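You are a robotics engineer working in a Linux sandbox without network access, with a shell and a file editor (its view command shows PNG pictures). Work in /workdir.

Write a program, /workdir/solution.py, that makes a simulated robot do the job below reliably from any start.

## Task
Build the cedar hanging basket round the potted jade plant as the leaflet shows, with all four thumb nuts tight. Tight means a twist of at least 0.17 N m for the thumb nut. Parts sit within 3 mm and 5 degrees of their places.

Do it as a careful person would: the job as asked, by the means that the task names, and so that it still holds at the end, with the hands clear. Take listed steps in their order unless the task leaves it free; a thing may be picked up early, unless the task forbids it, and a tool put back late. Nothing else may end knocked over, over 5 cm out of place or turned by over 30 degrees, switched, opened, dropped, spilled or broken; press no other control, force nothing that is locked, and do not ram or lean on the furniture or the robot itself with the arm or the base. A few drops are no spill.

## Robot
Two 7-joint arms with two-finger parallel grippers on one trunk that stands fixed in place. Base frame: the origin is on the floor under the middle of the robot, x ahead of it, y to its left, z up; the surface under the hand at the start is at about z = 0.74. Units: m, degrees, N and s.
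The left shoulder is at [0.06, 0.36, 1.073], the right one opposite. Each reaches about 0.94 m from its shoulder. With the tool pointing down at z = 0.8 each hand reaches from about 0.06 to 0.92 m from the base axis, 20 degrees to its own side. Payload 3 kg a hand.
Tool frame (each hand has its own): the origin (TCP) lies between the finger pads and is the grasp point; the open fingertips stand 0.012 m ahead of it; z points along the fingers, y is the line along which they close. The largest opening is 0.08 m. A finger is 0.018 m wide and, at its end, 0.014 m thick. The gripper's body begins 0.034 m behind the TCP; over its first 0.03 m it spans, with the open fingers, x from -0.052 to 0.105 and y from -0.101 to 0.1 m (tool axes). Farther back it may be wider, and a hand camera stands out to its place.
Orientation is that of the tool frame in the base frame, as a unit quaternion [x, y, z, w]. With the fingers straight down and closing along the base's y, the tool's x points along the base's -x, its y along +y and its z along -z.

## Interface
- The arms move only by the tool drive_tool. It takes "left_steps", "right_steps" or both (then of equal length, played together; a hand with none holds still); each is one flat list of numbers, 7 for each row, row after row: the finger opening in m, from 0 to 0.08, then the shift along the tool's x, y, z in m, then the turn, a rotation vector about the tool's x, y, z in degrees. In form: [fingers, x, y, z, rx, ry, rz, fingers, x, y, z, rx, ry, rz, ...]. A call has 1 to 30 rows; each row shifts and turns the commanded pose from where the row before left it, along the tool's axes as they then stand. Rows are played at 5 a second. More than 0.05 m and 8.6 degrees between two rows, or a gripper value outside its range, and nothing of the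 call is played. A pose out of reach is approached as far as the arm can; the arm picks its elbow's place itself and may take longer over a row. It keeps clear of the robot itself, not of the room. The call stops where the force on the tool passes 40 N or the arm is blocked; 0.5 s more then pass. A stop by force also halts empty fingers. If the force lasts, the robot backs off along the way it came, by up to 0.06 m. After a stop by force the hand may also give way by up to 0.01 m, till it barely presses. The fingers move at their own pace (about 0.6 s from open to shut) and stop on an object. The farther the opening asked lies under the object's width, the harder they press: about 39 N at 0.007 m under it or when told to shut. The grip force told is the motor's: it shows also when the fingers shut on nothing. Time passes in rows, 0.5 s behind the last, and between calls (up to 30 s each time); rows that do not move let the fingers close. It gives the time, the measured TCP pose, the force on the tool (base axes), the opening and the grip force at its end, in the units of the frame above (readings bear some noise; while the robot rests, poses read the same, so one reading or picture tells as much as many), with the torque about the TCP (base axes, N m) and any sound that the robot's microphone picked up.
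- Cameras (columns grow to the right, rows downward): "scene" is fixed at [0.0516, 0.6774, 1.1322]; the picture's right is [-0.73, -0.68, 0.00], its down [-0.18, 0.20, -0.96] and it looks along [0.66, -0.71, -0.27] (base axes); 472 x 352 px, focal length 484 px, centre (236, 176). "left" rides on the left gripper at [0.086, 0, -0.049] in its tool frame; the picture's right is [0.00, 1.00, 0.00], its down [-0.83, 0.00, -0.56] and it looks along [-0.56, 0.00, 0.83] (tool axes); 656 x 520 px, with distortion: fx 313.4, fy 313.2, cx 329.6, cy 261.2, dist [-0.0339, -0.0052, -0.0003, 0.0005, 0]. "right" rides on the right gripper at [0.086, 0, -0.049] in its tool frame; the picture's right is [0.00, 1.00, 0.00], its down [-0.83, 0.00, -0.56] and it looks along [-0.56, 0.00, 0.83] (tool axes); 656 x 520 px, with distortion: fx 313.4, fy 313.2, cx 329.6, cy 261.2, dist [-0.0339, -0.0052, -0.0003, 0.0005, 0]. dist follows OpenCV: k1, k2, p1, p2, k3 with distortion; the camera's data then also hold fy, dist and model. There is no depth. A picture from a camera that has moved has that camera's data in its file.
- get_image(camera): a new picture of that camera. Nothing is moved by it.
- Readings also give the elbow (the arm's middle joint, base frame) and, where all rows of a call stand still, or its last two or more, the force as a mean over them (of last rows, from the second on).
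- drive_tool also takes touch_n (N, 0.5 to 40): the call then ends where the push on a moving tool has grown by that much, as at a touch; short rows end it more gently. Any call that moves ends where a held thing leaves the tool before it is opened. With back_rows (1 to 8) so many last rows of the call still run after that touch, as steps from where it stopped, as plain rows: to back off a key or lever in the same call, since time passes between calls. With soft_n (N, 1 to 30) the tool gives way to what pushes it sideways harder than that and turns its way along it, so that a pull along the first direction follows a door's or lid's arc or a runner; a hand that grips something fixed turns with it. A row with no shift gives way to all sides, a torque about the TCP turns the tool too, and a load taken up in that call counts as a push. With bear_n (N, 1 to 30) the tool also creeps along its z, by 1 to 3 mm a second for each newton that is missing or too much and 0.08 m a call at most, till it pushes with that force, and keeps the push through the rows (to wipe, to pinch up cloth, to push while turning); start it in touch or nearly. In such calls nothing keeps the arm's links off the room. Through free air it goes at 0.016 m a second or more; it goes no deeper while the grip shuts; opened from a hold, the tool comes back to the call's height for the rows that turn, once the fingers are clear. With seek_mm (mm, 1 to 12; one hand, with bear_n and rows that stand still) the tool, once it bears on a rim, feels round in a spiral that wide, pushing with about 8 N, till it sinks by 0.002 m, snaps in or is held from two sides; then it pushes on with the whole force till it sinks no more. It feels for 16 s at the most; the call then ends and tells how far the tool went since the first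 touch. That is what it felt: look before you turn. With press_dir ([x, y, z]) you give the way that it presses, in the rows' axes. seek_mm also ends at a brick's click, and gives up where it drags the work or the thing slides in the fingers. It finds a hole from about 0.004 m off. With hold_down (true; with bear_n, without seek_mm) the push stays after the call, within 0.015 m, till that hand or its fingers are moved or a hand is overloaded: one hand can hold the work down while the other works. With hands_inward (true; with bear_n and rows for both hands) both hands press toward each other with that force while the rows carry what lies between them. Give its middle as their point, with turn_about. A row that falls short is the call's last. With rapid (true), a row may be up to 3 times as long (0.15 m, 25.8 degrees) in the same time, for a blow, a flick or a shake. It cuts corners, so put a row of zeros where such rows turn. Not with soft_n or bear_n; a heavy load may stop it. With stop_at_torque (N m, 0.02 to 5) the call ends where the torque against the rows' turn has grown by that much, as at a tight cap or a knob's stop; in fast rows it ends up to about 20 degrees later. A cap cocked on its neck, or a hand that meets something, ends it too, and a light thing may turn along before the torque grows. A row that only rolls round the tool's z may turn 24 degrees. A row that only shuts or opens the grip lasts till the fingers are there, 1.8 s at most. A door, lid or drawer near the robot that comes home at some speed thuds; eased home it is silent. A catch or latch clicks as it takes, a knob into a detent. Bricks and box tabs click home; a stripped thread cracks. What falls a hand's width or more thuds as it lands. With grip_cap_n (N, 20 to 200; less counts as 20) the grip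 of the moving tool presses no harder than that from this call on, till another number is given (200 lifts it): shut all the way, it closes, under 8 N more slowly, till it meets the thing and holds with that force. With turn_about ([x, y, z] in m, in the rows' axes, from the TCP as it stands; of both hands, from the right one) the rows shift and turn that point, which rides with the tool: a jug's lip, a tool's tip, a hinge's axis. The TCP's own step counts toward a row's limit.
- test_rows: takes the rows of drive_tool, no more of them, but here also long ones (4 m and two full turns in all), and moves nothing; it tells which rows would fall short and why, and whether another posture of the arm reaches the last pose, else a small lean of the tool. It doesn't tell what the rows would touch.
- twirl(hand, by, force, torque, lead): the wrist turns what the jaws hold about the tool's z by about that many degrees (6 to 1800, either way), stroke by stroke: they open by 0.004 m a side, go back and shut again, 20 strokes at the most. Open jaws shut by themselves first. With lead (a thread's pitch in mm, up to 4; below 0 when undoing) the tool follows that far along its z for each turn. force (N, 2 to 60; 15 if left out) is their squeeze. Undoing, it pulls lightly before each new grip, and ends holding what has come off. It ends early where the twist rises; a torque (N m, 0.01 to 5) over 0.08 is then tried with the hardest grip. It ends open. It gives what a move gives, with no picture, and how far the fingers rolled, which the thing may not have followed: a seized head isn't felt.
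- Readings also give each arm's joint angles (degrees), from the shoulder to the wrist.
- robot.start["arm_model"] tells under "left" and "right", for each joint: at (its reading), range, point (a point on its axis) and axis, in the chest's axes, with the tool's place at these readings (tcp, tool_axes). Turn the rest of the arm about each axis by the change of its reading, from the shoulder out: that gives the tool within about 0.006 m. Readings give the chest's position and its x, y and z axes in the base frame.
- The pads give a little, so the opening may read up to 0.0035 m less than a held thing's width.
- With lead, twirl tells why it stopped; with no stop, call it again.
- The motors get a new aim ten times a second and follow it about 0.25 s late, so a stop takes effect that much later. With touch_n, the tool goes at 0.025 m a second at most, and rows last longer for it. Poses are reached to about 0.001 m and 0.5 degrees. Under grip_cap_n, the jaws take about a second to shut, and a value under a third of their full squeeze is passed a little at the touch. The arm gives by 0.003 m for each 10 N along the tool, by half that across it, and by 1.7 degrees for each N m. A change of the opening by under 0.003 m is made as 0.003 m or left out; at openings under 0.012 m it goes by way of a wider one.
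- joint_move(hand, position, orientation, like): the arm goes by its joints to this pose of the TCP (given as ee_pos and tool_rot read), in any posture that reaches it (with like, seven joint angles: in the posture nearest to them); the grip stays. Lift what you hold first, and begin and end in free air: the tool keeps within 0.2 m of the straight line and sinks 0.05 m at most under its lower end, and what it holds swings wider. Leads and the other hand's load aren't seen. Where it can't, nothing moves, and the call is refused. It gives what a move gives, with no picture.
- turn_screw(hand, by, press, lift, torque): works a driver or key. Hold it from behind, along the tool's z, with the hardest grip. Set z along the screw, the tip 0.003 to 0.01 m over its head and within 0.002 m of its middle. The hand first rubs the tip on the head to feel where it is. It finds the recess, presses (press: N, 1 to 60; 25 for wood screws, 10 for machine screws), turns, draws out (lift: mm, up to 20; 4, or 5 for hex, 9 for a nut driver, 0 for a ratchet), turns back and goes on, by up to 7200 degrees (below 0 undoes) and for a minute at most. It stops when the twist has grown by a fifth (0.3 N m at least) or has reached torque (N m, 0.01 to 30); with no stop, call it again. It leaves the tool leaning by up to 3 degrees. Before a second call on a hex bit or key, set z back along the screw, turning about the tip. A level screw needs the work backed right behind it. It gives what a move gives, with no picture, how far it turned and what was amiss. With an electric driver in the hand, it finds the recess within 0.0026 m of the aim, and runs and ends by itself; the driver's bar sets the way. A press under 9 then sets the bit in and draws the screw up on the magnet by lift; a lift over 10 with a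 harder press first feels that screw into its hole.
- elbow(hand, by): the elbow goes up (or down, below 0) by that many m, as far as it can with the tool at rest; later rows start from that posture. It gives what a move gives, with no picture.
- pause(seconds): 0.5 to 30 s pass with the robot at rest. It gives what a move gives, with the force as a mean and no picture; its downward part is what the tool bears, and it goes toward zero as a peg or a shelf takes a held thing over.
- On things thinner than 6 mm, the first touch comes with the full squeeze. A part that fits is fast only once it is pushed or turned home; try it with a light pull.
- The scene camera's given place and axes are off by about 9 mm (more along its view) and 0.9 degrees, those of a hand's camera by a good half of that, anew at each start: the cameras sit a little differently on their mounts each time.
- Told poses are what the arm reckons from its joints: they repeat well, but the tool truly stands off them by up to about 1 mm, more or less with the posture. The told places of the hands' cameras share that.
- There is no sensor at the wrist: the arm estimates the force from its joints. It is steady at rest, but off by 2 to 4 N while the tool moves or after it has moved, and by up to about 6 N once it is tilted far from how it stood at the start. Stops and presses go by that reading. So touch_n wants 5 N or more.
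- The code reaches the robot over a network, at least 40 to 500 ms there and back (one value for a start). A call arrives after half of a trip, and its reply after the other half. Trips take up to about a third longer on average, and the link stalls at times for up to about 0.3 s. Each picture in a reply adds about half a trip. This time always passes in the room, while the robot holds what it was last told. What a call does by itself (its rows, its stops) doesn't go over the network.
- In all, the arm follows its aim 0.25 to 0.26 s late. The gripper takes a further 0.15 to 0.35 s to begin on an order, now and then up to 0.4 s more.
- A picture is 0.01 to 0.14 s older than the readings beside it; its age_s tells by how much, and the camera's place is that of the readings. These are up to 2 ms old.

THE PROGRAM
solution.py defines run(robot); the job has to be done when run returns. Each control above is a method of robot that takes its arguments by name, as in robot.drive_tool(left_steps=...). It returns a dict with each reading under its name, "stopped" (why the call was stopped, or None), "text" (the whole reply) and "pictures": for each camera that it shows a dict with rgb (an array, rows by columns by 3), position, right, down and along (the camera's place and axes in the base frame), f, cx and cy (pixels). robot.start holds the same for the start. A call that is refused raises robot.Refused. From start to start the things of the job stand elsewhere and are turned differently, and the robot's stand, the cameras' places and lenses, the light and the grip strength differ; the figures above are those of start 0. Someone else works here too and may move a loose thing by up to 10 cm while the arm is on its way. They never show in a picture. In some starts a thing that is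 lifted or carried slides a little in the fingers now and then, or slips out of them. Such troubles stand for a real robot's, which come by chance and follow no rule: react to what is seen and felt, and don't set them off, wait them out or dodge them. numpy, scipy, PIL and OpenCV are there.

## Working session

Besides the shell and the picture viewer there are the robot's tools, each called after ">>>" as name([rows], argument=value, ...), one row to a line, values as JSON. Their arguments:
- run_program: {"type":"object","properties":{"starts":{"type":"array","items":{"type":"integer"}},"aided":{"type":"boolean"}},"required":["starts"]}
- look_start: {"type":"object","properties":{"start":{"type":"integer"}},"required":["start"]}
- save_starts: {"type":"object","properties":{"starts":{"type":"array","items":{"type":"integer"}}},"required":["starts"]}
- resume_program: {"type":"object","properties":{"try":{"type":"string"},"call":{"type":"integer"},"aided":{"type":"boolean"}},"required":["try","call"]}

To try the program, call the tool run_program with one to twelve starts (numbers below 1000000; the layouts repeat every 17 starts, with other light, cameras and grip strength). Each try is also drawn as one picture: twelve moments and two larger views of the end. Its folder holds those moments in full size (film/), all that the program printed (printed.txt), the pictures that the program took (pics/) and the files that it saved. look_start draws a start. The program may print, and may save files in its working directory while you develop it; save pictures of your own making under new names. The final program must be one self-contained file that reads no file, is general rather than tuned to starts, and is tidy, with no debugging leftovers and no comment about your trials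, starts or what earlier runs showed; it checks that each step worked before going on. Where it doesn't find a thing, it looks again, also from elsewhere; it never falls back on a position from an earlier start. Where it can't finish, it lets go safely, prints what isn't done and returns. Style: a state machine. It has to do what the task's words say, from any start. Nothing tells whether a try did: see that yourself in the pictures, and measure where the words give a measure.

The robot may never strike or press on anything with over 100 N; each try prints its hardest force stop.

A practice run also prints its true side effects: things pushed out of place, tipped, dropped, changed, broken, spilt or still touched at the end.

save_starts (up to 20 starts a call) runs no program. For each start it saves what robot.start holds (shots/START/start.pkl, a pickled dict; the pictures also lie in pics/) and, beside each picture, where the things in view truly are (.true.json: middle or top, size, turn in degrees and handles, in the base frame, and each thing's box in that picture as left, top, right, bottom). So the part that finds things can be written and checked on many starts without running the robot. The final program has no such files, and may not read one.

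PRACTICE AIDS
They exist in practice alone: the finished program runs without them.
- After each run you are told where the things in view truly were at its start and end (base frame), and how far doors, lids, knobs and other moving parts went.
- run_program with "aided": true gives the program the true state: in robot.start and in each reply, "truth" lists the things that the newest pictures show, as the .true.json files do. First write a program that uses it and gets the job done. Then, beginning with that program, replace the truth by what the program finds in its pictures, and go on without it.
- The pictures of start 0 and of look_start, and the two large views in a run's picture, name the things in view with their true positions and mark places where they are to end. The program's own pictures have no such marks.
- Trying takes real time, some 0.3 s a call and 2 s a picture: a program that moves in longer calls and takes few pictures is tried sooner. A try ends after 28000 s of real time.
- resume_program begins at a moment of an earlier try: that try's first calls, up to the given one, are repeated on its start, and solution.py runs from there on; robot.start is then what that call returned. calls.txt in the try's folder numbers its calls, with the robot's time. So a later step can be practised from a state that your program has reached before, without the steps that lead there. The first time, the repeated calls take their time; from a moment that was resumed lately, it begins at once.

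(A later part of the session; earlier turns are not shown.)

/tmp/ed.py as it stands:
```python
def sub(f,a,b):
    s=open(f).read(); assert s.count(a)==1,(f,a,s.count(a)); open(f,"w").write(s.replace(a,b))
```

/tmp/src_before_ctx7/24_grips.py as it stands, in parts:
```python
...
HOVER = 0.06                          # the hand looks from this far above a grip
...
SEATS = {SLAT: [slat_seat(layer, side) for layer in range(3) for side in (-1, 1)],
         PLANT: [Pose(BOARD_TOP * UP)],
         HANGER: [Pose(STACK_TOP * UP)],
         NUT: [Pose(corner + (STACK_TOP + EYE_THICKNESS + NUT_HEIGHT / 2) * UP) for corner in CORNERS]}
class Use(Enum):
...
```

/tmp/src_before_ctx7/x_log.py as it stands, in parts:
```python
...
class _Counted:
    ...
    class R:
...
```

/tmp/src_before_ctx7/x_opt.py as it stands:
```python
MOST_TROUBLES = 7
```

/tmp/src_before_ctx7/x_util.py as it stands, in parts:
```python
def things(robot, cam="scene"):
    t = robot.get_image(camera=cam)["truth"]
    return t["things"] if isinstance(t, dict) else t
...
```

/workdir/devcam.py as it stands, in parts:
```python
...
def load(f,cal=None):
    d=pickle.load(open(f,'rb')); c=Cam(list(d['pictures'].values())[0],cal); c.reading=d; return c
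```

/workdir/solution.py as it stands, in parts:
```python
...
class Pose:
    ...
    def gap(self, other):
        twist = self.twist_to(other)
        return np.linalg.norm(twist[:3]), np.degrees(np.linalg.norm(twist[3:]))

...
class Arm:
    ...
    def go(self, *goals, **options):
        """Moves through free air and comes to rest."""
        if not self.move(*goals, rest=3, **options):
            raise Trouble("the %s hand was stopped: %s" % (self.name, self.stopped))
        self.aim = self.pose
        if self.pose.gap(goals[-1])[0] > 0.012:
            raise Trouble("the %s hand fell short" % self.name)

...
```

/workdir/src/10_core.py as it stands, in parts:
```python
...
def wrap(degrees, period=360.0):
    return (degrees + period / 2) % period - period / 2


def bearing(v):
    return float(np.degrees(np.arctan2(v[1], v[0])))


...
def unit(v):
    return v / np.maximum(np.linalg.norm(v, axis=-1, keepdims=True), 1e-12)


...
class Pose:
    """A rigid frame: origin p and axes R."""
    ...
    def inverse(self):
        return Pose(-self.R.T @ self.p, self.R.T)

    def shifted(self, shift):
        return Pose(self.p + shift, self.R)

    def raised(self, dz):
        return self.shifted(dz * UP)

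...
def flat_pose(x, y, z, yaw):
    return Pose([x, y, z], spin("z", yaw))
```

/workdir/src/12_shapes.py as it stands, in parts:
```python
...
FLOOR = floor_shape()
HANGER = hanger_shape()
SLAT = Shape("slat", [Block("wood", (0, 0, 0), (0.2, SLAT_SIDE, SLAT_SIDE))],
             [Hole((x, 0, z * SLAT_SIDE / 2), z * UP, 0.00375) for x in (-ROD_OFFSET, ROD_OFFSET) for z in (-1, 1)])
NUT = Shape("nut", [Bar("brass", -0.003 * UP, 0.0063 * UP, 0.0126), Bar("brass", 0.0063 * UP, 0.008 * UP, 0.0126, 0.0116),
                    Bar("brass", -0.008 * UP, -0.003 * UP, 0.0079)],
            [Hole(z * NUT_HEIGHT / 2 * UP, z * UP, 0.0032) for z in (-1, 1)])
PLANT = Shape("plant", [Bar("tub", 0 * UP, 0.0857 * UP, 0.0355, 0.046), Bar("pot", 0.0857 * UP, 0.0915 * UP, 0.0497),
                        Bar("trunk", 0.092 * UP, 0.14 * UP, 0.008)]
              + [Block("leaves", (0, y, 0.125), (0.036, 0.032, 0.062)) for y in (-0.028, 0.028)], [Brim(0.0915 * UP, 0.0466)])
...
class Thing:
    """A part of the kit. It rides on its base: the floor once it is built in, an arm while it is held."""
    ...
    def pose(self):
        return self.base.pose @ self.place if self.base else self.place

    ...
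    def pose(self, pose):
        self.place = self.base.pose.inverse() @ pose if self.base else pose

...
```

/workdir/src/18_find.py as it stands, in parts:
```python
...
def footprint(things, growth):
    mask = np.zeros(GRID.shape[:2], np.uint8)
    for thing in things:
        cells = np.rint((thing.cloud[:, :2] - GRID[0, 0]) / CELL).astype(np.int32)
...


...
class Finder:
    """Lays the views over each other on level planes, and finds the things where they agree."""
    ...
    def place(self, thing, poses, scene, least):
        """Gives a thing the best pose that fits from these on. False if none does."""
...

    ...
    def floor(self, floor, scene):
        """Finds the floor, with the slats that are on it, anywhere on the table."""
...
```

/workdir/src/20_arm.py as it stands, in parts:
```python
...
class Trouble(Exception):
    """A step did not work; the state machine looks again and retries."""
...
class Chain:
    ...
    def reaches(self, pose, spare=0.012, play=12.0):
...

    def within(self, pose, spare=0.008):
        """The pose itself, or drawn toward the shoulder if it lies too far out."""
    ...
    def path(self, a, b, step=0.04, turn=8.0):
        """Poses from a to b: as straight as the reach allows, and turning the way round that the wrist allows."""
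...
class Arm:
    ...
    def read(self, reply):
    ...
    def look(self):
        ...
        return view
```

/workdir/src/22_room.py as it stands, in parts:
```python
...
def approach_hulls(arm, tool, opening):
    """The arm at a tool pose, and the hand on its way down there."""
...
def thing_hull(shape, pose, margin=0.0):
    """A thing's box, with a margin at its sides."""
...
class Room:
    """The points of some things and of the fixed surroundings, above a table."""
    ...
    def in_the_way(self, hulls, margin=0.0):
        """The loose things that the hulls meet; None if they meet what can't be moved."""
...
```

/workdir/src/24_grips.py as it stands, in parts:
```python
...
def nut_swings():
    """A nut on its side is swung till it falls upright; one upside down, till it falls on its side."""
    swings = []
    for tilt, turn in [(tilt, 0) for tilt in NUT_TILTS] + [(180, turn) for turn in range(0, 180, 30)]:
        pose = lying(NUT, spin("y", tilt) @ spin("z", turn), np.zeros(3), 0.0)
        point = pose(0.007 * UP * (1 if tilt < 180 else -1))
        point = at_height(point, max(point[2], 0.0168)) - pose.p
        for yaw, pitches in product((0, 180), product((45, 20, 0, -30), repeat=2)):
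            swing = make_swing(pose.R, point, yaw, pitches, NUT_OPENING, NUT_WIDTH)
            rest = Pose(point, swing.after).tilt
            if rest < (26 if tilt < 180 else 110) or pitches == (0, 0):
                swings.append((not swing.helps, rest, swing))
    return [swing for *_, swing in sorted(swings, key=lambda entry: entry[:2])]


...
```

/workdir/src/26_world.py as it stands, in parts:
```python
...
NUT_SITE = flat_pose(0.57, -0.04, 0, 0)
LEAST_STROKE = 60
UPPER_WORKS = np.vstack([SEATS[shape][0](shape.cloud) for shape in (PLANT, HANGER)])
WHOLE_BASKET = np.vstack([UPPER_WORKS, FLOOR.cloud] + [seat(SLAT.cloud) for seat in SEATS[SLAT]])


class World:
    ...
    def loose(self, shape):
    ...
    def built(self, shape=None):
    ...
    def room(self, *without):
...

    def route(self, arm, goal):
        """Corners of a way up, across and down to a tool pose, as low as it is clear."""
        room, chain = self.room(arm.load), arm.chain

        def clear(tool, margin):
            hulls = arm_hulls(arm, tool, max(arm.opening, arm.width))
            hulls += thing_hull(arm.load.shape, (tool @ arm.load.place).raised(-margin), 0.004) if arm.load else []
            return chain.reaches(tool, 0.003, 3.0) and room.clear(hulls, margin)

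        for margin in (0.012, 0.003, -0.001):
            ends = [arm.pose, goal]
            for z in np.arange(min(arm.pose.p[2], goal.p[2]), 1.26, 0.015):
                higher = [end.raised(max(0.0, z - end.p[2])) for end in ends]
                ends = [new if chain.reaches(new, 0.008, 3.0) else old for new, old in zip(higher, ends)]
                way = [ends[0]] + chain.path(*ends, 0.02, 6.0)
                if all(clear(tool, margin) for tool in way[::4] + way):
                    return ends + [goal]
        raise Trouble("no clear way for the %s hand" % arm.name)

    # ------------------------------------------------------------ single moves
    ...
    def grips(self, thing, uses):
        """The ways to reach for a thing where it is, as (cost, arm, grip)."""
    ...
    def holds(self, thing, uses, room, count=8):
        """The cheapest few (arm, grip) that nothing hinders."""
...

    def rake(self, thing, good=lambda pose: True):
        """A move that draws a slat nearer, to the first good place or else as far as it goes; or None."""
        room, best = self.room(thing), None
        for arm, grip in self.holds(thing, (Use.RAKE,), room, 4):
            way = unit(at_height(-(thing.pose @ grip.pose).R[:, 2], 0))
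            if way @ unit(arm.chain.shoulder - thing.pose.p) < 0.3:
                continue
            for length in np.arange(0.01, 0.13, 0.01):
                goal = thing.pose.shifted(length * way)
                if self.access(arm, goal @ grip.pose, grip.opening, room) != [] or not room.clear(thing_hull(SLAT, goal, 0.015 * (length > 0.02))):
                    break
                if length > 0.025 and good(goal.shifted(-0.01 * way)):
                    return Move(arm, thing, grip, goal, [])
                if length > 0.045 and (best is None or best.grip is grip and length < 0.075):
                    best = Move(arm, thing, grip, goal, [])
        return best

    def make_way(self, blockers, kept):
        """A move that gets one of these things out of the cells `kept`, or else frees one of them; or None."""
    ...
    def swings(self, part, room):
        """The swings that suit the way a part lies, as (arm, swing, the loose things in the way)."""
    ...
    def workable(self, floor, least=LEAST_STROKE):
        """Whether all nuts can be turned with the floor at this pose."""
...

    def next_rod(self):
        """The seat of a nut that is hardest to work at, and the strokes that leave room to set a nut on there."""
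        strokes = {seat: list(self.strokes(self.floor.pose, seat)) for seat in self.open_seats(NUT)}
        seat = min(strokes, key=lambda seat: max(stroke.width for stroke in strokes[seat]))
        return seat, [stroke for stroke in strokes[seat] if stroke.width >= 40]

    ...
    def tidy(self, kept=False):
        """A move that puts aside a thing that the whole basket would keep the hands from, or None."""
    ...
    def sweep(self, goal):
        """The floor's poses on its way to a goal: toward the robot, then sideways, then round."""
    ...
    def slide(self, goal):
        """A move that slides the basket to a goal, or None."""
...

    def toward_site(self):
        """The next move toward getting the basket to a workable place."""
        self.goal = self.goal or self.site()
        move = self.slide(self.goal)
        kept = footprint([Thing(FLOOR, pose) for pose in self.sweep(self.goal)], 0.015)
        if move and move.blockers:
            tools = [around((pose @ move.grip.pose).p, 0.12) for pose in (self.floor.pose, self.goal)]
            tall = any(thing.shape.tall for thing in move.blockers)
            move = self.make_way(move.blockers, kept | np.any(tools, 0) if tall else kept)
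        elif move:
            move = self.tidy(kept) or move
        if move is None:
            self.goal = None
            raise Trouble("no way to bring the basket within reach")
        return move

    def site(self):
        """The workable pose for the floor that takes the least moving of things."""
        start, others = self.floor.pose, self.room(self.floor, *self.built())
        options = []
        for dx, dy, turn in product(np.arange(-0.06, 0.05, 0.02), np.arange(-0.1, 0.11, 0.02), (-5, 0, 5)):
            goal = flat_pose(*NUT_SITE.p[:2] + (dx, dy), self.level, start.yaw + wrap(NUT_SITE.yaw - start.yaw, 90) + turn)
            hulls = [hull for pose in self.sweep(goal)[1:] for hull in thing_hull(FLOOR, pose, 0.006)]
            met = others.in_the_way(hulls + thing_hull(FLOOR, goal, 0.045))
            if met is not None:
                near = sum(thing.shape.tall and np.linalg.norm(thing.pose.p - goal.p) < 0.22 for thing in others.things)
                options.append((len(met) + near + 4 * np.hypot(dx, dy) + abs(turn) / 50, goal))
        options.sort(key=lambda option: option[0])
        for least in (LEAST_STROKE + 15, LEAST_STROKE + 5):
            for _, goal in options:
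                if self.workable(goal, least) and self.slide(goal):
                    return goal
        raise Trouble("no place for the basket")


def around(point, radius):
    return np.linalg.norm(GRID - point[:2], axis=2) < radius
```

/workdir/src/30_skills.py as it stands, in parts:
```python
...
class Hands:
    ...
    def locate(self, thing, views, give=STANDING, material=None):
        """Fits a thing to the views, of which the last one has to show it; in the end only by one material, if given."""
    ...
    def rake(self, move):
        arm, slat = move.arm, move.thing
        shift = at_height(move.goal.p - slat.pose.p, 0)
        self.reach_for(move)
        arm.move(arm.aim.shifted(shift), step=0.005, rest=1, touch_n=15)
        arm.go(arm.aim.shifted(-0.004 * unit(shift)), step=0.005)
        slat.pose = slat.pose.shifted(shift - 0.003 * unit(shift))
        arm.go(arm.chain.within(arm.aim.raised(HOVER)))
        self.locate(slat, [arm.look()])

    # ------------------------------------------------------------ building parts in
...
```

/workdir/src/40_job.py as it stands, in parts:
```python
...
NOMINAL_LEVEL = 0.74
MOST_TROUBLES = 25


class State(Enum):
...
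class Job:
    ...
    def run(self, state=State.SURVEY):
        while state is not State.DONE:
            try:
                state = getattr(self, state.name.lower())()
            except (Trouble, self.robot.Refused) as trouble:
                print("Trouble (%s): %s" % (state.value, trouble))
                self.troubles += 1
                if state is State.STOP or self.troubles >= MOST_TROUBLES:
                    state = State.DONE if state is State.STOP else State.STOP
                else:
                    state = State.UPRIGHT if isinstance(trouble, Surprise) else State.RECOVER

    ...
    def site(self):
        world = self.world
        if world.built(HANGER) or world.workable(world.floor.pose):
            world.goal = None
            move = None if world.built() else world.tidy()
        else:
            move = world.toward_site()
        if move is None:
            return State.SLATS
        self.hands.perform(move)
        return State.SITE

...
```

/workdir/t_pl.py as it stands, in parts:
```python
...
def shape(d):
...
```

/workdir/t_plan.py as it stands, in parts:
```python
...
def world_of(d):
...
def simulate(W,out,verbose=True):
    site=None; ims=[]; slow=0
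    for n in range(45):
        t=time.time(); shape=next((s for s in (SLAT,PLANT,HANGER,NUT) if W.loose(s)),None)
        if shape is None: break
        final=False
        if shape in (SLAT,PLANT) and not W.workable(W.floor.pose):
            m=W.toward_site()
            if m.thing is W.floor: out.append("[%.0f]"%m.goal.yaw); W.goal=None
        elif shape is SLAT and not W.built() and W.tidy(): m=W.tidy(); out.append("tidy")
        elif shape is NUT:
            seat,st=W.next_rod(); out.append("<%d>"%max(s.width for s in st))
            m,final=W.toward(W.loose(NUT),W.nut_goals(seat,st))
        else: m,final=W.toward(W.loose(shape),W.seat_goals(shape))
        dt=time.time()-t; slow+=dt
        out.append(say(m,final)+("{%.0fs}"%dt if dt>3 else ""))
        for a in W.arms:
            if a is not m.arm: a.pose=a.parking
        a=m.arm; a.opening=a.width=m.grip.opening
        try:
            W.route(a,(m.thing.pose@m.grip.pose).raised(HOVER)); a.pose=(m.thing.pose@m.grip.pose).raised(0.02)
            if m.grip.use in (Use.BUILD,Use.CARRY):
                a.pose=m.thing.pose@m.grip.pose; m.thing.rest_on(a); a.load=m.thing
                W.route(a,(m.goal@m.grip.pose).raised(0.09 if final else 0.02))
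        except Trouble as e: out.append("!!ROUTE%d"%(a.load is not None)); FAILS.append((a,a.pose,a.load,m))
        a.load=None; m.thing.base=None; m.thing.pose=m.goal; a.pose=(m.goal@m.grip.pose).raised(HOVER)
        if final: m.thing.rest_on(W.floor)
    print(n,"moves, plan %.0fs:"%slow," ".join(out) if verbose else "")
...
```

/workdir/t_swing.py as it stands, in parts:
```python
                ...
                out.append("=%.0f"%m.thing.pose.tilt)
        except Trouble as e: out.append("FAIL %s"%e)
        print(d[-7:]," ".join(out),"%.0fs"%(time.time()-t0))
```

```bash
cd /workdir; python3 - <<'E'
import sys; sys.path.insert(0,"/tmp")
from ed import sub
sub("t_swing.py","""        except Trouble as e: out.append("FAIL %s"%e)
""","""        except Trouble as e:
            out.append("FAIL %s at %s axis %.0f"%(e,t.pose.p,bearing(t.pose.R[:,2])))
            out.append(str([(a.name[0],s.helps,[x.shape.name for x in met]) for a,s,met in W.swings(t,W.room(t))]))
""")
E
timeout 500 python3 -u t_swing.py 014 0 | grep FAIL; cat /tmp/p.txt | tail -n +4
```

```text
start35 nut tilt 67: FAIL no way to turn the nut the right way up at [ 0.5399 -0.1178  0.7522] axis -67 [] 0s
start39 slat tilt 90: l:Cs(0.42,0.01)>(0.42,-0.00)t45>45 =90 FAIL no clear way for the right hand at [ 0.42   -0.      0.8391] axis -60 [('r', True, []), ('l', True, []), ('r', True, []), ('l', True, []), ('r', True, []), ('l', True, [])] 1s
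start49 nut tilt 90: FAIL no way to turn the nut the right way up at [ 0.6957 -0.3459  0.7515] axis 141 [] 0s
start37 17 moves, plan 7s: r:Bn(0.52,-0.21)>(0.63,-0.33) r:Bn(0.52,-0.09)>(0.39,0.09) [85] r:Sf(0.71,-0.13)>(0.51,-0.08) l:*s(0.69,0.12)>(0.59,-0.09) l:*s(0.48,0.13)>(0.43,-0.07) l:*s(0.63,0.18)>(0.52,-0.00) l:*s(0.75,0.13)>(0.50,-0.16) l:Rs(0.79,0.10)>(0.76,0.11) l:*s(0.76,0.11)>(0.59,-0.09) l:Rs(0.83,0.13)>(0.78,0.13) l:*s(0.78,0.13)>(0.43,-0.07) r:*p(0.49,-0.34)>(0.51,-0.08) r:*h(0.78,-0.48)>(0.51,-0.08) <80> r:*n(0.63,-0.33)>(0.58,-0.17) <90> l:*n(0.39,0.09)>(0.60,-0.01) <130> r:*n(0.79,-0.27)>(0.44,0.01) <130> r:*n(0.83,-0.35)>(0.42,-0.15)
start38 20 moves, plan 7s: r:Bn(0.49,-0.07)>(0.39,-0.12) l:Bs(0.51,0.12)>(0.51,0.21) l:Bn(0.55,-0.03)>(0.48,0.12) r:Bn(0.58,-0.20)>(0.42,-0.27) l:Bs(0.61,0.09)>(0.63,0.21) r:Bs(0.39,0.07)>(0.39,0.09) [-90] r:Sf(0.72,-0.16)>(0.55,-0.04) r:*s(0.39,0.09)>(0.47,-0.04) l:*s(0.71,0.17)>(0.63,-0.04) l:*s(0.51,0.21)>(0.55,0.04) l:*s(0.63,0.21)>(0.55,-0.12) l:*s(0.78,0.15)>(0.63,-0.04) l:Rs(0.83,0.13)>(0.78,0.13) l:*s(0.78,0.13)>(0.47,-0.04) r:*p(0.60,-0.38)>(0.55,-0.04) r:*h(0.89,-0.41)>(0.55,-0.04) <80> r:*n(0.58,-0.28)>(0.63,-0.12) <90> l:*n(0.48,0.12)>(0.63,0.04) <130> l:*n(0.39,-0.12)>(0.47,0.04) <130> r:*n(0.42,-0.27)>(0.47,-0.12)
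start39 19 moves, plan 8s: r:Bs(0.42,0.01)>(0.45,0.15) r:Bn(0.45,-0.11)>(0.39,-0.18) r:Bn(0.54,-0.15)>(0.45,-0.27) l:Bs(0.57,0.11)>(0.60,0.21) l:Bn(0.57,-0.21)>(0.39,-0.24) [90] r:Sf(0.71,-0.13)>(0.53,-0.04) r:*s(0.45,0.15)>(0.45,-0.04) l:*s(0.60,0.21)>(0.61,-0.04) l:*s(0.78,0.17)>(0.53,0.04) l:*s(0.69,0.11)>(0.53,-0.12) l:*s(0.73,0.14)>(0.61,-0.04) l:Rs(0.84,0.13)>(0.81,0.13) l:*s(0.81,0.13)>(0.45,-0.04) r:*p(0.58,-0.32)>(0.53,-0.04) r:*h(0.71,-0.50)>(0.53,-0.04) <75> r:*n(0.69,-0.31)>(0.61,-0.12) <90> l:*n(0.39,-0.24)>(0.61,0.04) <130> l:*n(0.39,-0.18)>(0.45,0.04) <130> r:*n(0.45,-0.27)>(0.45,-0.12)
start40 
```

```bash
cd /workdir; python3 - <<'E'
import sys; sys.path.insert(0,"/tmp")
from ed import sub
sub("src/26_world.py",'''    def route(self, arm, goal):
        """Corners of a way up, across and down to a tool pose, as low as it is clear."""
''','''    def route(self, arm, goal):
        """Corners of a way up, across and down to a tool pose, as low as it is clear; if need be by a detour."""
''')
sub("src/26_world.py",'''        for margin in (0.012, 0.003, -0.001):
            ends = [arm.pose, goal]
            for z in np.arange(min(arm.pose.p[2], goal.p[2]), 1.26, 0.015):
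                higher = [end.raised(max(0.0, z - end.p[2])) for end in ends]
                ends = [new if chain.reaches(new, 0.008, 3.0) else old for new, old in zip(higher, ends)]
                way = [ends[0]] + chain.path(*ends, 0.02, 6.0)
                if all(clear(tool, margin) for tool in way[::4] + way):
                    return ends + [goal]
        raise Trouble("no clear way for the %s hand" % arm.name)
''','''        detours = [[Pose([x, y * arm.side, 1.1], end.R)] for x, y in ((0.56, 0.2), (0.66, 0.05)) for end in (goal, arm.pose)]
        for detour, margin in product([[]] + detours, (0.012, 0.003, -0.001)):
            corners = [arm.pose] + detour + [goal]
            for z in np.arange(min(arm.pose.p[2], goal.p[2]), 1.26, 0.015):
                higher = [corner.raised(max(0.0, z - corner.p[2])) for corner in corners]
                corners = [new if chain.reaches(new, 0.008, 3.0) else old for new, old in zip(higher, corners)]
                way = corners[:1] + [tool for a, b in zip(corners, corners[1:]) for tool in chain.path(a, b, 0.02, 6.0)]
                if all(clear(tool, margin) for tool in way[::4] + way):
                    return corners + [goal]
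        raise Trouble("no clear way for the %s hand" % arm.name)
''')
sub("src/24_grips.py","or pitches == (0, 0):","or pitches[0] == pitches[1]:")
sub("src/24_grips.py","swings.append((not swing.helps, rest, swing))","swings.append((not swing.helps, rest if swing.helps else abs(pitches[0]), swing))")
E
timeout 500 python3 -u t_swing.py 014 0 | grep -E "FAIL|ROUTE|start39"; cat /tmp/p.txt | tail -n +7
```

```text
start39 slat tilt 90: l:Cs(0.42,0.01)>(0.42,-0.00)t45>45 =90 r:Cs(0.42,-0.00)>(0.42,0.03)t45>45 =0 1s
start39 nut tilt 67: r:Cn(0.45,-0.11)>(0.45,-0.12)t45>30 =0 0s
start39 slat tilt 90: l:Cs(0.78,0.17)>(0.54,0.21)t15>15 =90 l:Cs(0.54,0.21)>(0.54,0.21)t30>60 =90 r:Cs(0.54,0.21)>(0.45,0.21)t45>45 =0 1s
start39 nut tilt 90: r:Cn(0.69,-0.31)>(0.48,-0.18)t20>20 =90 l:Cn(0.48,-0.18)>(0.48,-0.18)t45>30 =0 1s
start40 16 moves, plan 7s: r:Bs(0.55,-0.15)>(0.39,-0.15){3s} [-95] r:Sf(0.73,-0.13)>(0.61,-0.10) r:*s(0.39,-0.15)>(0.53,-0.09) r:*s(0.59,0.13)>(0.69,-0.11) l:*s(0.44,0.13)>(0.62,-0.02) l:*s(0.71,0.22)>(0.60,-0.18) l:Rs(0.77,0.09)>(0.74,0.08) l:*s(0.74,0.08)>(0.53,-0.09) l:Cs(0.84,0.16)>(0.63,0.12) r:*s(0.63,0.12)>(0.69,-0.11) r:*p(0.46,-0.35)>(0.61,-0.10) r:*h(0.78,-0.48)>(0.61,-0.10) <75> r:*n(0.66,-0.28)>(0.68,-0.19) <75> l:*n(0.65,0.22)>(0.70,-0.03) <130> r:*n(0.76,-0.27)>(0.54,-0.01) <130> r:*n(0.83,-0.31)>(0.52,-0.17)
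start41 20 moves, plan 9s: l:Bn(0.55,0.00)>(0.45,0.12){4s} r:Bn(0.56,-0.20)>(0.48,-0.24) l:Bs(0.57,0.13)>(0.48,0.27) r:Bn(0.58,-0.15)>(0.42,-0.24) l:Bs(0.62,0.12)>(0.60,0.18) [-95] r:Sf(0.73,-0.10)>(0.51,-0.06) l:*s(0.68,0.15)>(0.59,-0.07) l:*s(0.60,0.18)>(0.43,-0.05) l:*s(0.48,0.27)>(0.52,0.02) l:*s(0.73,0.12)>(0.50,-0.14) l:*s(0.79,0.13)>(0.59,-0.07) l:Rs(0.84,0.15)>(0.81,0.15) l:*s(0.81,0.15)>(0.43,-0.05) r:*p(0.63,-0.34)>(0.51,-0.06) r:Ch(0.91,-0.42)>(0.81,-0.42) r:*h(0.81,-0.42)>(0.51,-0.06) <80> r:*n(0.48,-0.24)>(0.58,-0.15) <85> l:*n(0.53,0.11)>(0.60,0.01) <130> l:*n(0.45,0.12)>(0.44,0.03) <130> r:*n(0.42,-0.24)>(0.42,-0.13)
start42 l:Bs(0.52,-0.00)>(0.51,0.18) r:Bn(0.62,-0.20)>(0.69,-0.33) l:Bn(0.63,-0.09)>(0.45,0.12) r:Bn(0.66,-0.27)>(0.75,-0.33) [-95] r:Sf(0.79,-0.18)>(0.51,-0.04) tidy r:Bs(0.77,-0.05)>(0.78,-0.15) l:*s(0.65,0.20)>(0.59,-0.05) l:*s(0.51,0.18)>(0.43,-0.03) r:*s(0.78,-0.15)>(0.50,-0.12) l:*s(0.75,0.10)>(0.52,0.04) l:Rs(0.83,0.17)>(0.80,0.17) l:*s(0.80,0.17)>(0.59,-0.05) 
   FAIL Trouble('no way to take the slat')
start49 l:Bs(0.48,-0.03)>(0.48,0.21) r:Bp(0.52,-0.24)>(0.48,-0.36) l:Bs(0.62,0.10)>(0.63,0.24) r:Bn(0.64,-0.25)>(0.60,-0.33) r:Bn(0.64,-0.13)>(0.39,-0.12) l:Bs(0.71,0.09)>(0.72,0.24) [90] r:Sf(0.80,-0.18)>(0.55,-0.02) l:*s(0.63,0.24)>(0.63,-0.02) l:*s(0.48,0.21)>(0.47,-0.02) l:*s(0.72,0.24)>(0.55,0.06) l:*s(0.77,0.12)>(0.55,-0.10) l:Rs(0.84,0.09)>(0.80,0.09) l:*s(0.80,0.09)>(0.63,-0.02) 
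   FAIL Trouble('no way to take the slat')
```

```bash
cd /workdir; cat > t_dbg.py <<'E'
from t_plan import *
for n in sys.argv[1:]:
    W=world_of(glob.glob("runs/014_start%s"%n)[0])
    for t,(nm,p,R,b) in zip(W.things,pickle.load(open("v/fail%s.pkl"%n,"rb"))):
        t.place=Pose(p,R); t.base=W.floor if b else None
    print("floor",W.floor.pose.p)
    for t in W.things:
        if t.loose: print(t.shape.name,t.pose.p,round(t.pose.yaw))
    s=W.loose(SLAT)[0]; room=W.room(s)
    for c,a,g in W.grips(s,list(Use))[:40]:
        tool=s.pose@g.pose
        gaps=room.gaps(approach_hulls(a,tool,g.opening)); i=gaps.argmin()
        print(a.name,g.use.name,g.pose.p,round(180-tool.tilt),a.chain.reaches(tool.raised(HOVER)),(room.things[i].shape.name if i<len(room.things) else i-len(room.things)),round(gaps[i],4))
E
python3 t_dbg.py 42 49
```

```text
floor [ 0.51   -0.04    0.7403]
plant [ 0.5394 -0.4023  0.7403] -107
hanger [ 0.8072 -0.5048  0.7403] 103
slat [0.9022 0.0924 0.7503] 93
nut [0.45   0.12   0.7483] 0
nut [ 0.69   -0.33    0.7483] 0
nut [ 0.75   -0.33    0.7483] 0
nut [ 0.8641 -0.3591  0.7483] 0
left RAKE [ 0.08   -0.0153  0.021 ] 45 True slat 0.0032
floor [ 0.55  -0.02   0.739]
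plant [ 0.48  -0.36   0.739] -48
hanger [ 0.7918 -0.5001  0.739 ] 103
slat [0.8859 0.0851 0.749 ] 89
nut [ 0.39  -0.12   0.747] 0
nut [ 0.6   -0.33   0.747] 0
nut [ 0.6957 -0.3459  0.747 ] 0
nut [ 0.5967 -0.3944  0.747 ] 0
left RAKE [ 0.03   -0.0153  0.021 ] 45 True floor -0.0385
left RAKE [ 0.055  -0.0153  0.021 ] 45 True slat -0.032
left RAKE [ 0.08   -0.0153  0.021 ] 45 True slat -0.0265
left RAKE [ 0.08   -0.0171  0.0199] 35 True floor 0.0006
```

View /workdir/v/m.png

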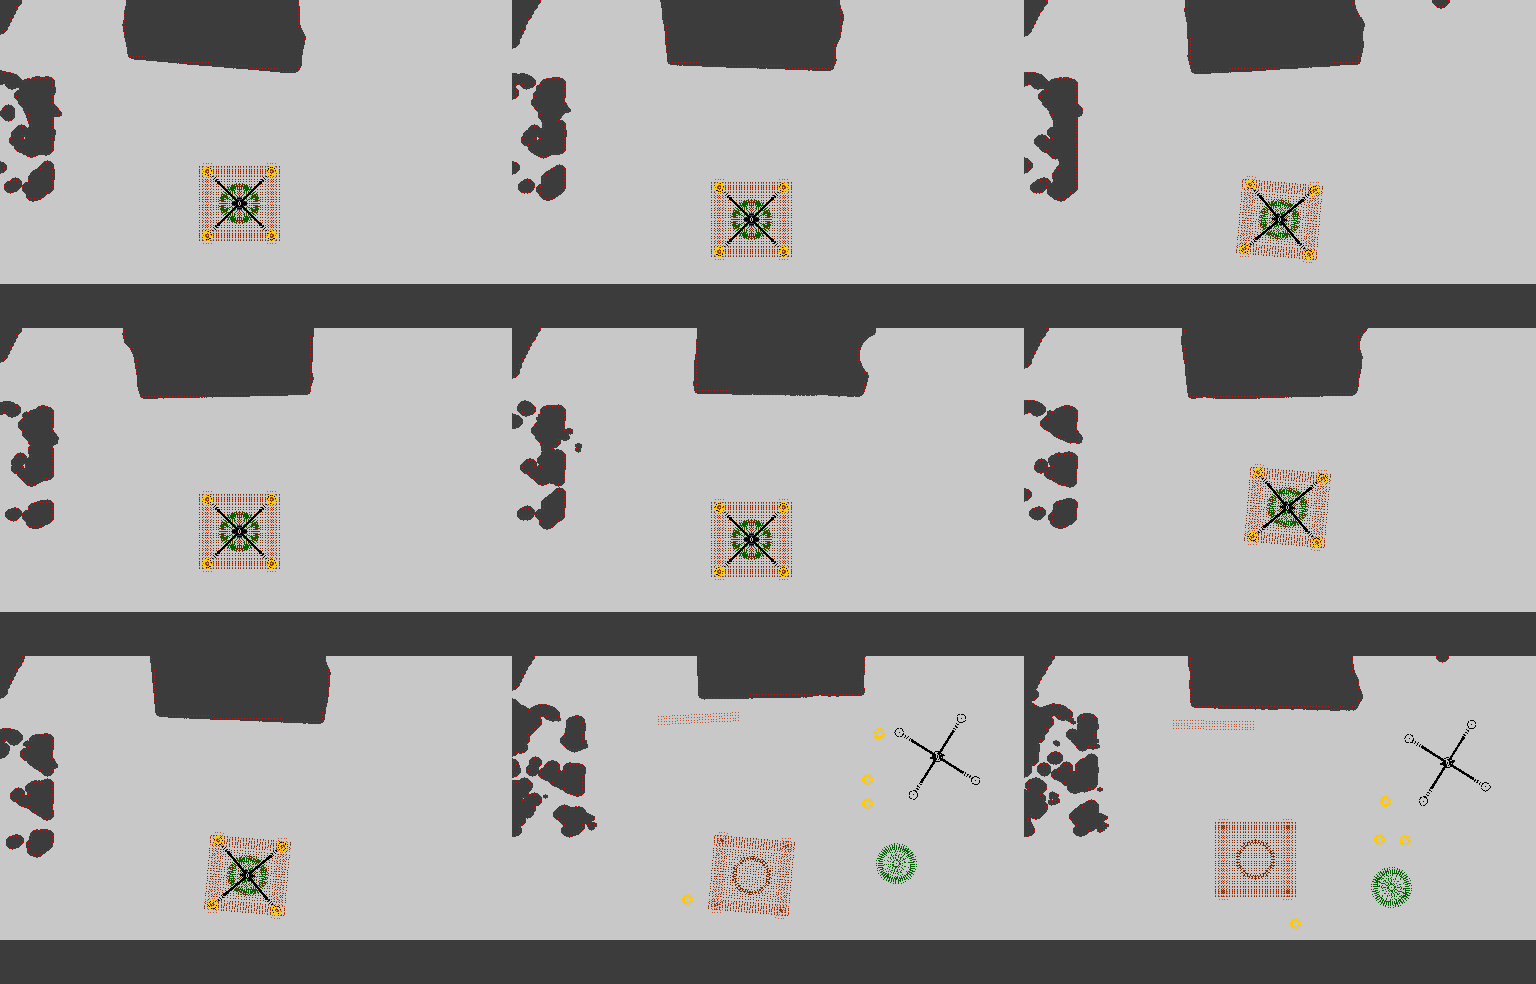

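```bash
cd /workdir; python3 - <<'E'
import sys; sys.path.insert(0,"/tmp")
from ed import sub
sub("src/26_world.py",'''UPPER_WORKS = np.vstack([SEATS[shape][0](shape.cloud) for shape in (PLANT, HANGER)])
WHOLE_BASKET = np.vstack([UPPER_WORKS, FLOOR.cloud] + [seat(SLAT.cloud) for seat in SEATS[SLAT]])
''','''UPPER_WORKS = np.vstack([SEATS[shape][0](shape.cloud) for shape in (PLANT, HANGER)])
OPEN_BASKET = np.vstack([FLOOR.cloud] + [seat(shape.cloud) for shape in (SLAT, PLANT) for seat in SEATS[shape]])
WHOLE_BASKET = np.vstack([OPEN_BASKET, SEATS[HANGER][0](HANGER.cloud)])
''')
sub("src/26_world.py",'''    def rake(self, thing, good=lambda pose: True):
        """A move that draws a slat nearer, to the first good place or else as far as it goes; or None."""
        room, best = self.room(thing), None
''','''    def rake(self, thing, good=lambda pose: True, room=None):
        """A move that draws a slat nearer, to the first good place or else as far as it goes; or None."""
        room, best = room or self.room(thing), None
''')
sub("src/26_world.py",'''    def next_rod(self):
''','''    def obtainable(self, part, floor):
        """Whether a part that lies far out can be fetched past the basket, with the floor at this pose."""
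        room = Room([], np.vstack([self.fixed, floor(WHOLE_BASKET if part.shape is NUT else OPEN_BASKET)]), self.level)
        return self.holds(part, (Use.CARRY,), room, 1) or self.rake(part, lambda pose: False, room)

    def next_rod(self):
''')
s=open("src/26_world.py").read()
a=s.index("    def toward_site(self):"); b=s.index("def around(point")
s=s[:a]+'''    def toward_site(self):
        """The next move toward getting the basket to a workable place with room round it; None once it is there."""
        self.goal = self.goal or self.site()
        if self.goal is None:
            return self.tidy()
        move = self.slide(self.goal)
        kept = footprint([Thing(FLOOR, pose) for pose in self.sweep(self.goal)], 0.015)
        if move and move.blockers:
            tools = [around((pose @ move.grip.pose).p, 0.12) for pose in (self.floor.pose, self.goal)]
            tall = any(thing.shape.tall for thing in move.blockers)
            move = self.make_way(move.blockers, kept | np.any(tools, 0) if tall else kept)
        elif move:
            move = self.tidy(kept) or move
        if move is None:
            self.goal = None
            raise Trouble("no way to bring the basket within reach")
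        return move

    def sites(self):
        """Poses for the floor near NUT_SITE, those first that take the least moving of things."""
        start, others = self.floor.pose, self.room(self.floor, *self.built())
        options = []
        for dx, dy, turn in product(np.arange(-0.06, 0.05, 0.02), np.arange(-0.1, 0.11, 0.02), (-10, -5, 0, 5)):
            goal = flat_pose(*NUT_SITE.p[:2] + (dx, dy), self.level, start.yaw + wrap(NUT_SITE.yaw - start.yaw, 90) + turn)
            hulls = [hull for pose in self.sweep(goal)[1:] for hull in thing_hull(FLOOR, pose, 0.006)]
            met = others.in_the_way(hulls + thing_hull(FLOOR, goal, 0.045))
            if met is not None:
                near = sum(thing.shape.tall and np.linalg.norm(thing.pose.p - goal.p) < 0.22 for thing in others.things)
                options.append((len(met) + near + 4 * np.hypot(dx, dy) + abs(turn) / 50, goal))
        return [goal for _, goal in sorted(options, key=lambda option: option[0])]

    def site(self):
        """A better pose for the floor, at which the nuts can be turned and the far parts fetched; None if it may stay."""
        far = [part for part in self.things if part.loose and not self.grips(part, (Use.BUILD,))]
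        for wanted in (far, []):
            def suits(floor, least):
                return all(self.obtainable(part, floor) for part in wanted) and self.workable(floor, least)

            if suits(self.floor.pose, LEAST_STROKE):
                return None
            for least, goal in product((LEAST_STROKE + 15, LEAST_STROKE + 5), self.sites()):
                if suits(goal, least) and self.slide(goal):
                    return goal
        raise Trouble("no place for the basket")


'''+s[b:]
open("src/26_world.py","w").write(s)
sub("src/40_job.py",'''        world = self.world
        if world.built(HANGER) or world.workable(world.floor.pose):
            world.goal = None
            move = None if world.built() else world.tidy()
        else:
            move = world.toward_site()
        if move is None:
''','''        move = None if self.world.built(HANGER) else self.world.toward_site()
        if move is None:
''')
sub("src/30_skills.py",'''        slat.pose = slat.pose.shifted(shift - 0.003 * unit(shift))
        arm.go(arm.chain.within(arm.aim.raised(HOVER)))
        self.locate(slat, [arm.look()])
''','''        slat.pose, pivot = slat.pose.shifted(shift - 0.003 * unit(shift)), Pose(arm.pose.p)
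        arm.go(arm.chain.within(arm.aim.raised(HOVER)))
        poses = [pivot @ flat_pose(0, 0, 0, turn) @ pivot.inverse() @ slat.pose for turn in range(-30, 31, 5)]
        if not Finder([arm.look()], self.world.level).place(slat, poses, self.world.standing, 0.45):
            raise Trouble("the slat is not where it should be")
''')
sub("t_plan.py",'''        if shape in (SLAT,PLANT) and not W.workable(W.floor.pose):
            m=W.toward_site()
            if m.thing is W.floor: out.append("[%.0f]"%m.goal.yaw); W.goal=None
        elif shape is SLAT and not W.built() and W.tidy(): m=W.tidy(); out.append("tidy")
''','''        m=None if W.built() else W.toward_site()
        if m:
            if m.thing is W.floor: out.append("[%.0f]"%m.goal.yaw); W.goal=None
            elif not W.goal: out.append("tidy")
''')
E
(timeout 550 python3 -u t_plan.py 014_start3 > /tmp/p.txt 2>&1 &) ; timeout 550 python3 -u t_plan.py 014_start4; cat /tmp/p.txt
```

```text
{'slat': [4, 68, 0, 42], 'nut': [54, 18, 0, 0], 'plant': [2, 0, 0, 0], 'hanger': [6, 28, 0, 0]}
start40 16 moves, plan 5s: r:Cs(0.55,-0.15)>(0.60,-0.42) [-100] r:Sf(0.73,-0.13)>(0.53,-0.12) l:*s(0.59,0.13)>(0.45,-0.11) r:*s(0.44,0.13)>(0.61,-0.13) l:*s(0.71,0.22)>(0.54,-0.04) r:*s(0.60,-0.42)>(0.52,-0.20) l:Rs(0.77,0.09)>(0.74,0.08) l:*s(0.74,0.08)>(0.45,-0.11) l:Rs(0.84,0.16)>(0.81,0.16) l:*s(0.81,0.16)>(0.61,-0.13) r:*p(0.46,-0.35)>(0.53,-0.12) r:*h(0.78,-0.48)>(0.53,-0.12) <80> r:*n(0.66,-0.28)>(0.59,-0.21) <85> l:*n(0.65,0.22)>(0.62,-0.06) <130> r:*n(0.76,-0.27)>(0.47,-0.03) <130> r:*n(0.83,-0.31)>(0.44,-0.18)
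start41 18 moves, plan 5s: l:Bn(0.55,0.00)>(0.48,0.06) r:Bn(0.56,-0.20)>(0.45,-0.27) r:Bn(0.58,-0.15)>(0.39,-0.15) [-100] r:Sf(0.73,-0.10)>(0.55,-0.12) l:*s(0.57,0.13)>(0.47,-0.11) r:*s(0.62,0.12)>(0.63,-0.13) l:*s(0.68,0.15)>(0.56,-0.04) l:*s(0.73,0.12)>(0.54,-0.20) l:*s(0.79,0.13)>(0.47,-0.11) l:Rs(0.84,0.15)>(0.81,0.15) l:*s(0.81,0.15)>(0.63,-0.13) r:*p(0.63,-0.34)>(0.55,-0.12) r:Ch(0.91,-0.42)>(0.81,-0.42) r:*h(0.81,-0.42)>(0.55,-0.12) <75> r:*n(0.45,-0.27)>(0.61,-0.21) <80> l:*n(0.48,0.06)>(0.64,-0.06) <130> l:*n(0.53,0.11)>(0.49,-0.03) <130> r:*n(0.39,-0.15)>(0.46,-0.18)
start42 21 moves, plan 7s: l:Bs(0.52,-0.00)>(0.51,0.15) r:Bn(0.62,-0.20)>(0.69,-0.33) r:Bn(0.63,-0.09)>(0.57,0.18) r:Bn(0.66,-0.27)>(0.75,-0.33) [-95] r:Sf(0.79,-0.18)>(0.51,-0.06) tidy r:Bs(0.77,-0.05)>(0.78,-0.21) l:*s(0.51,0.15)>(0.43,-0.05) l:*s(0.65,0.20)>(0.59,-0.07) r:*s(0.78,-0.21)>(0.50,-0.14) l:*s(0.75,0.10)>(0.52,0.02) l:Rs(0.83,0.17)>(0.80,0.17) l:*s(0.80,0.17)>(0.59,-0.07) l:Rs(0.90,0.09)>(0.83,0.09) l:Rs(0.83,0.09)>(0.76,0.09) l:*s(0.76,0.09)>(0.43,-0.05) r:*p(0.54,-0.40)>(0.51,-0.06) r:*h(0.81,-0.50)>(0.51,-0.06) <80> r:*n(0.69,-0.33)>(0.58,-0.15) <85> l:*n(0.57,0.18)>(0.60,0.01) <130> r:*n(0.75,-0.33)>(0.44,0.03) <130> r:*n(0.86,-0.36)>(0.42,-0.13)
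start49 20 moves, plan 8s: l:Bs(0.48,-0.03)>(0.48,0.09){5s} r:Bp(0.52,-0.24)>(0.42,-0.39) r:Bn(0.64,-0.25)>(0.63,-0.33) r:Bn(0.64,-0.13)>(0.45,0.03) [80] r:Sf(0.80,-0.18)>(0.55,-0.14) l:*s(0.62,0.10)>(0.47,-0.13) r:*s(0.48,0.09)>(0.63,-0.15) l:*s(0.71,0.09)>(0.56,-0.06) l:*s(0.77,0.12)>(0.54,-0.22) l:Rs(0.84,0.09)>(0.80,0.09) l:*s(0.80,0.09)>(0.47,-0.13) l:Rs(0.89,0.09)>(0.82,0.09) l:Cs(0.82,0.09)>(0.72,-0.00) r:*s(0.72,-0.00)>(0.63,-0.15) r:*p(0.42,-0.39)>(0.55,-0.14) r:*h(0.79,-0.50)>(0.55,-0.14) <80> r:*n(0.63,-0.33)>(0.61,-0.23) <85> l:*n(0.45,0.03)>(0.64,-0.08) <130> r:*n(0.60,-0.39)>(0.49,-0.05) <130> r:*n(0.70,-0.35)>(0.46,-0.20)
{'slat': [4, 68, 0, 42], 'nut': [54, 18, 0, 0], 'plant': [2, 0, 0, 0], 'hanger': [6, 28, 0, 0]}
start35 18 moves, plan 5s: r:Bs(0.46,-0.04)>(0.39,-0.00) r:Bn(0.54,-0.24)>(0.42,-0.27) l:Bn(0.54,-0.12)>(0.39,-0.15) l:Bn(0.56,-0.06)>(0.48,0.03) [-100] r:Sf(0.72,-0.16)>(0.55,-0.14) r:*s(0.39,-0.00)>(0.47,-0.13) r:*s(0.65,0.10)>(0.63,-0.15) l:*s(0.46,0.21)>(0.56,-0.06) l:*s(0.71,0.14)>(0.54,-0.22) l:*s(0.76,0.11)>(0.47,-0.13) l:Cs(0.83,0.17)>(0.66,0.09) r:*s(0.66,0.09)>(0.63,-0.15) r:*p(0.57,-0.44)>(0.55,-0.14) r:*h(0.85,-0.46)>(0.55,-0.14) <80> r:*n(0.42,-0.27)>(0.61,-0.23) <85> l:*n(0.56,0.05)>(0.64,-0.08) <130> l:*n(0.48,0.03)>(0.49,-0.05) <130> r:*n(0.39,-0.15)>(0.46,-0.20)
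start36 17 moves, plan 4s: r:Bn(0.60,-0.06)>(0.54,0.09) l:Bs(0.40,0.01)>(0.42,0.09) [-100] r:Sf(0.75,-0.13)>(0.51,-0.14) l:*s(0.42,0.09)>(0.43,-0.13) l:*s(0.68,0.10)>(0.59,-0.15) l:*s(0.62,0.14)>(0.52,-0.06) l:*s(0.73,0.14)>(0.50,-0.22) l:*s(0.78,0.12)>(0.43,-0.13) l:Rs(0.84,0.14)>(0.80,0.14) l:*s(0.80,0.14)>(0.59,-0.15) r:*p(0.61,-0.46)>(0.51,-0.14) r:Ch(0.89,-0.45)>(0.81,-0.48) r:*h(0.81,-0.48)>(0.51,-0.14) <75> r:*n(0.77,-0.28)>(0.57,-0.23) <90> l:*n(0.62,0.00)>(0.60,-0.08) <125> r:*n(0.54,0.09)>(0.42,-0.20) <130> r:*n(0.74,-0.34)>(0.45,-0.05)
start37 17 moves, plan 5s: r:Bn(0.52,-0.21)>(0.63,-0.33) r:Bn(0.52,-0.09)>(0.39,0.09) [85] r:Sf(0.71,-0.13)>(0.51,-0.08) l:*s(0.69,0.12)>(0.59,-0.09) l:*s(0.48,0.13)>(0.43,-0.07) l:*s(0.63,0.18)>(0.52,-0.00) l:*s(0.75,0.13)>(0.50,-0.16) l:Rs(0.79,0.10)>(0.76,0.11) l:*s(0.76,0.11)>(0.59,-0.09) l:Rs(0.83,0.13)>(0.78,0.13) l:*s(0.78,0.13)>(0.43,-0.07) r:*p(0.49,-0.34)>(0.51,-0.08) r:*h(0.78,-0.48)>(0.51,-0.08) <80> r:*n(0.63,-0.33)>(0.58,-0.17) <90> l:*n(0.39,0.09)>(0.60,-0.01) <130> r:*n(0.79,-0.27)>(0.44,0.01) <130> r:*n(0.83,-0.35)>(0.42,-0.15)
start38 20 moves, plan 7s: r:Bn(0.49,-0.07)>(0.39,-0.12) l:Bs(0.51,0.12)>(0.51,0.21) l:Bn(0.55,-0.03)>(0.48,0.12) r:Bn(0.58,-0.20)>(0.42,-0.27) l:Bs(0.61,0.09)>(0.63,0.21) r:Bs(0.39,0.07)>(0.39,0.09) [-90] r:Sf(0.72,-0.16)>(0.55,-0.04) r:*s(0.39,0.09)>(0.47,-0.04) l:*s(0.71,0.17)>(0.63,-0.04) l:*s(0.51,0.21)>(0.55,0.04) l:*s(0.63,0.21)>(0.55,-0.12) l:*s(0.78,0.15)>(0.63,-0.04) l:Rs(0.83,0.13)>(0.78,0.13) l:*s(0.78,0.13)>(0.47,-0.04) r:*p(0.60,-0.38)>(0.55,-0.04) r:*h(0.89,-0.41)>(0.55,-0.04) <80> r:*n(0.58,-0.28)>(0.63,-0.12) <90> l:*n(0.48,0.12)>(0.63,0.04) <130> l:*n(0.39,-0.12)>(0.47,0.04) <130> r:*n(0.42,-0.27)>(0.47,-0.12)
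start39 
```

```bash
cd /workdir; python3 - <<'E'
import sys; sys.path.insert(0,"/tmp")
from ed import sub
sub("src/26_world.py",'''                if suits(goal, least) and self.slide(goal):
                    return goal
''','''                if suits(goal, least) and self.slide(goal):
                    return goal if np.any(np.array(goal.gap(self.floor.pose)) > (0.008, 2.0)) else None
''')
sub("src/40_job.py","MOST_TROUBLES = 25\n","MOST_TROUBLES = 25\nMOST_STEPS = 200\n")
sub("src/40_job.py",'''        while state is not State.DONE:
            try:
''','''        steps = 0
        while state is not State.DONE:
            steps += 1
            state = State.STOP if steps > MOST_STEPS else state
            try:
''')
E
cat /tmp/p.txt | tail -1 | cut -c1-600; cp -r src /tmp/src_ctx8a; ./mk.sh src/x_opt.py; python3 -m pyflakes solution.py 2>&1 | head
```

```text
start39 19 moves, plan 7s: r:Bs(0.42,0.01)>(0.45,0.15) r:Bn(0.45,-0.11)>(0.39,-0.18) r:Bn(0.54,-0.15)>(0.45,-0.27) l:Bs(0.57,0.11)>(0.60,0.21) l:Bn(0.57,-0.21)>(0.39,-0.24) [90] r:Sf(0.71,-0.13)>(0.53,-0.04) r:*s(0.45,0.15)>(0.45,-0.04) l:*s(0.60,0.21)>(0.61,-0.04) l:*s(0.78,0.17)>(0.53,0.04) l:*s(0.69,0.11)>(0.53,-0.12) l:*s(0.73,0.14)>(0.61,-0.04) l:Rs(0.84,0.13)>(0.81,0.13) l:*s(0.81,0.13)>(0.45,-0.04) r:*p(0.58,-0.32)>(0.53,-0.04) r:*h(0.71,-0.50)>(0.53,-0.04) <75> r:*n(0.69,-0.31)>(0.61,-0.12) <90> l:*n(0.39,-0.24)>(0.61,0.04) <130> l:*n(0.39,-0.18)>(0.45,0.04) <130> r:*n(0.45,-0.27)>(0.4
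python3.13: No module named pyflakes
```

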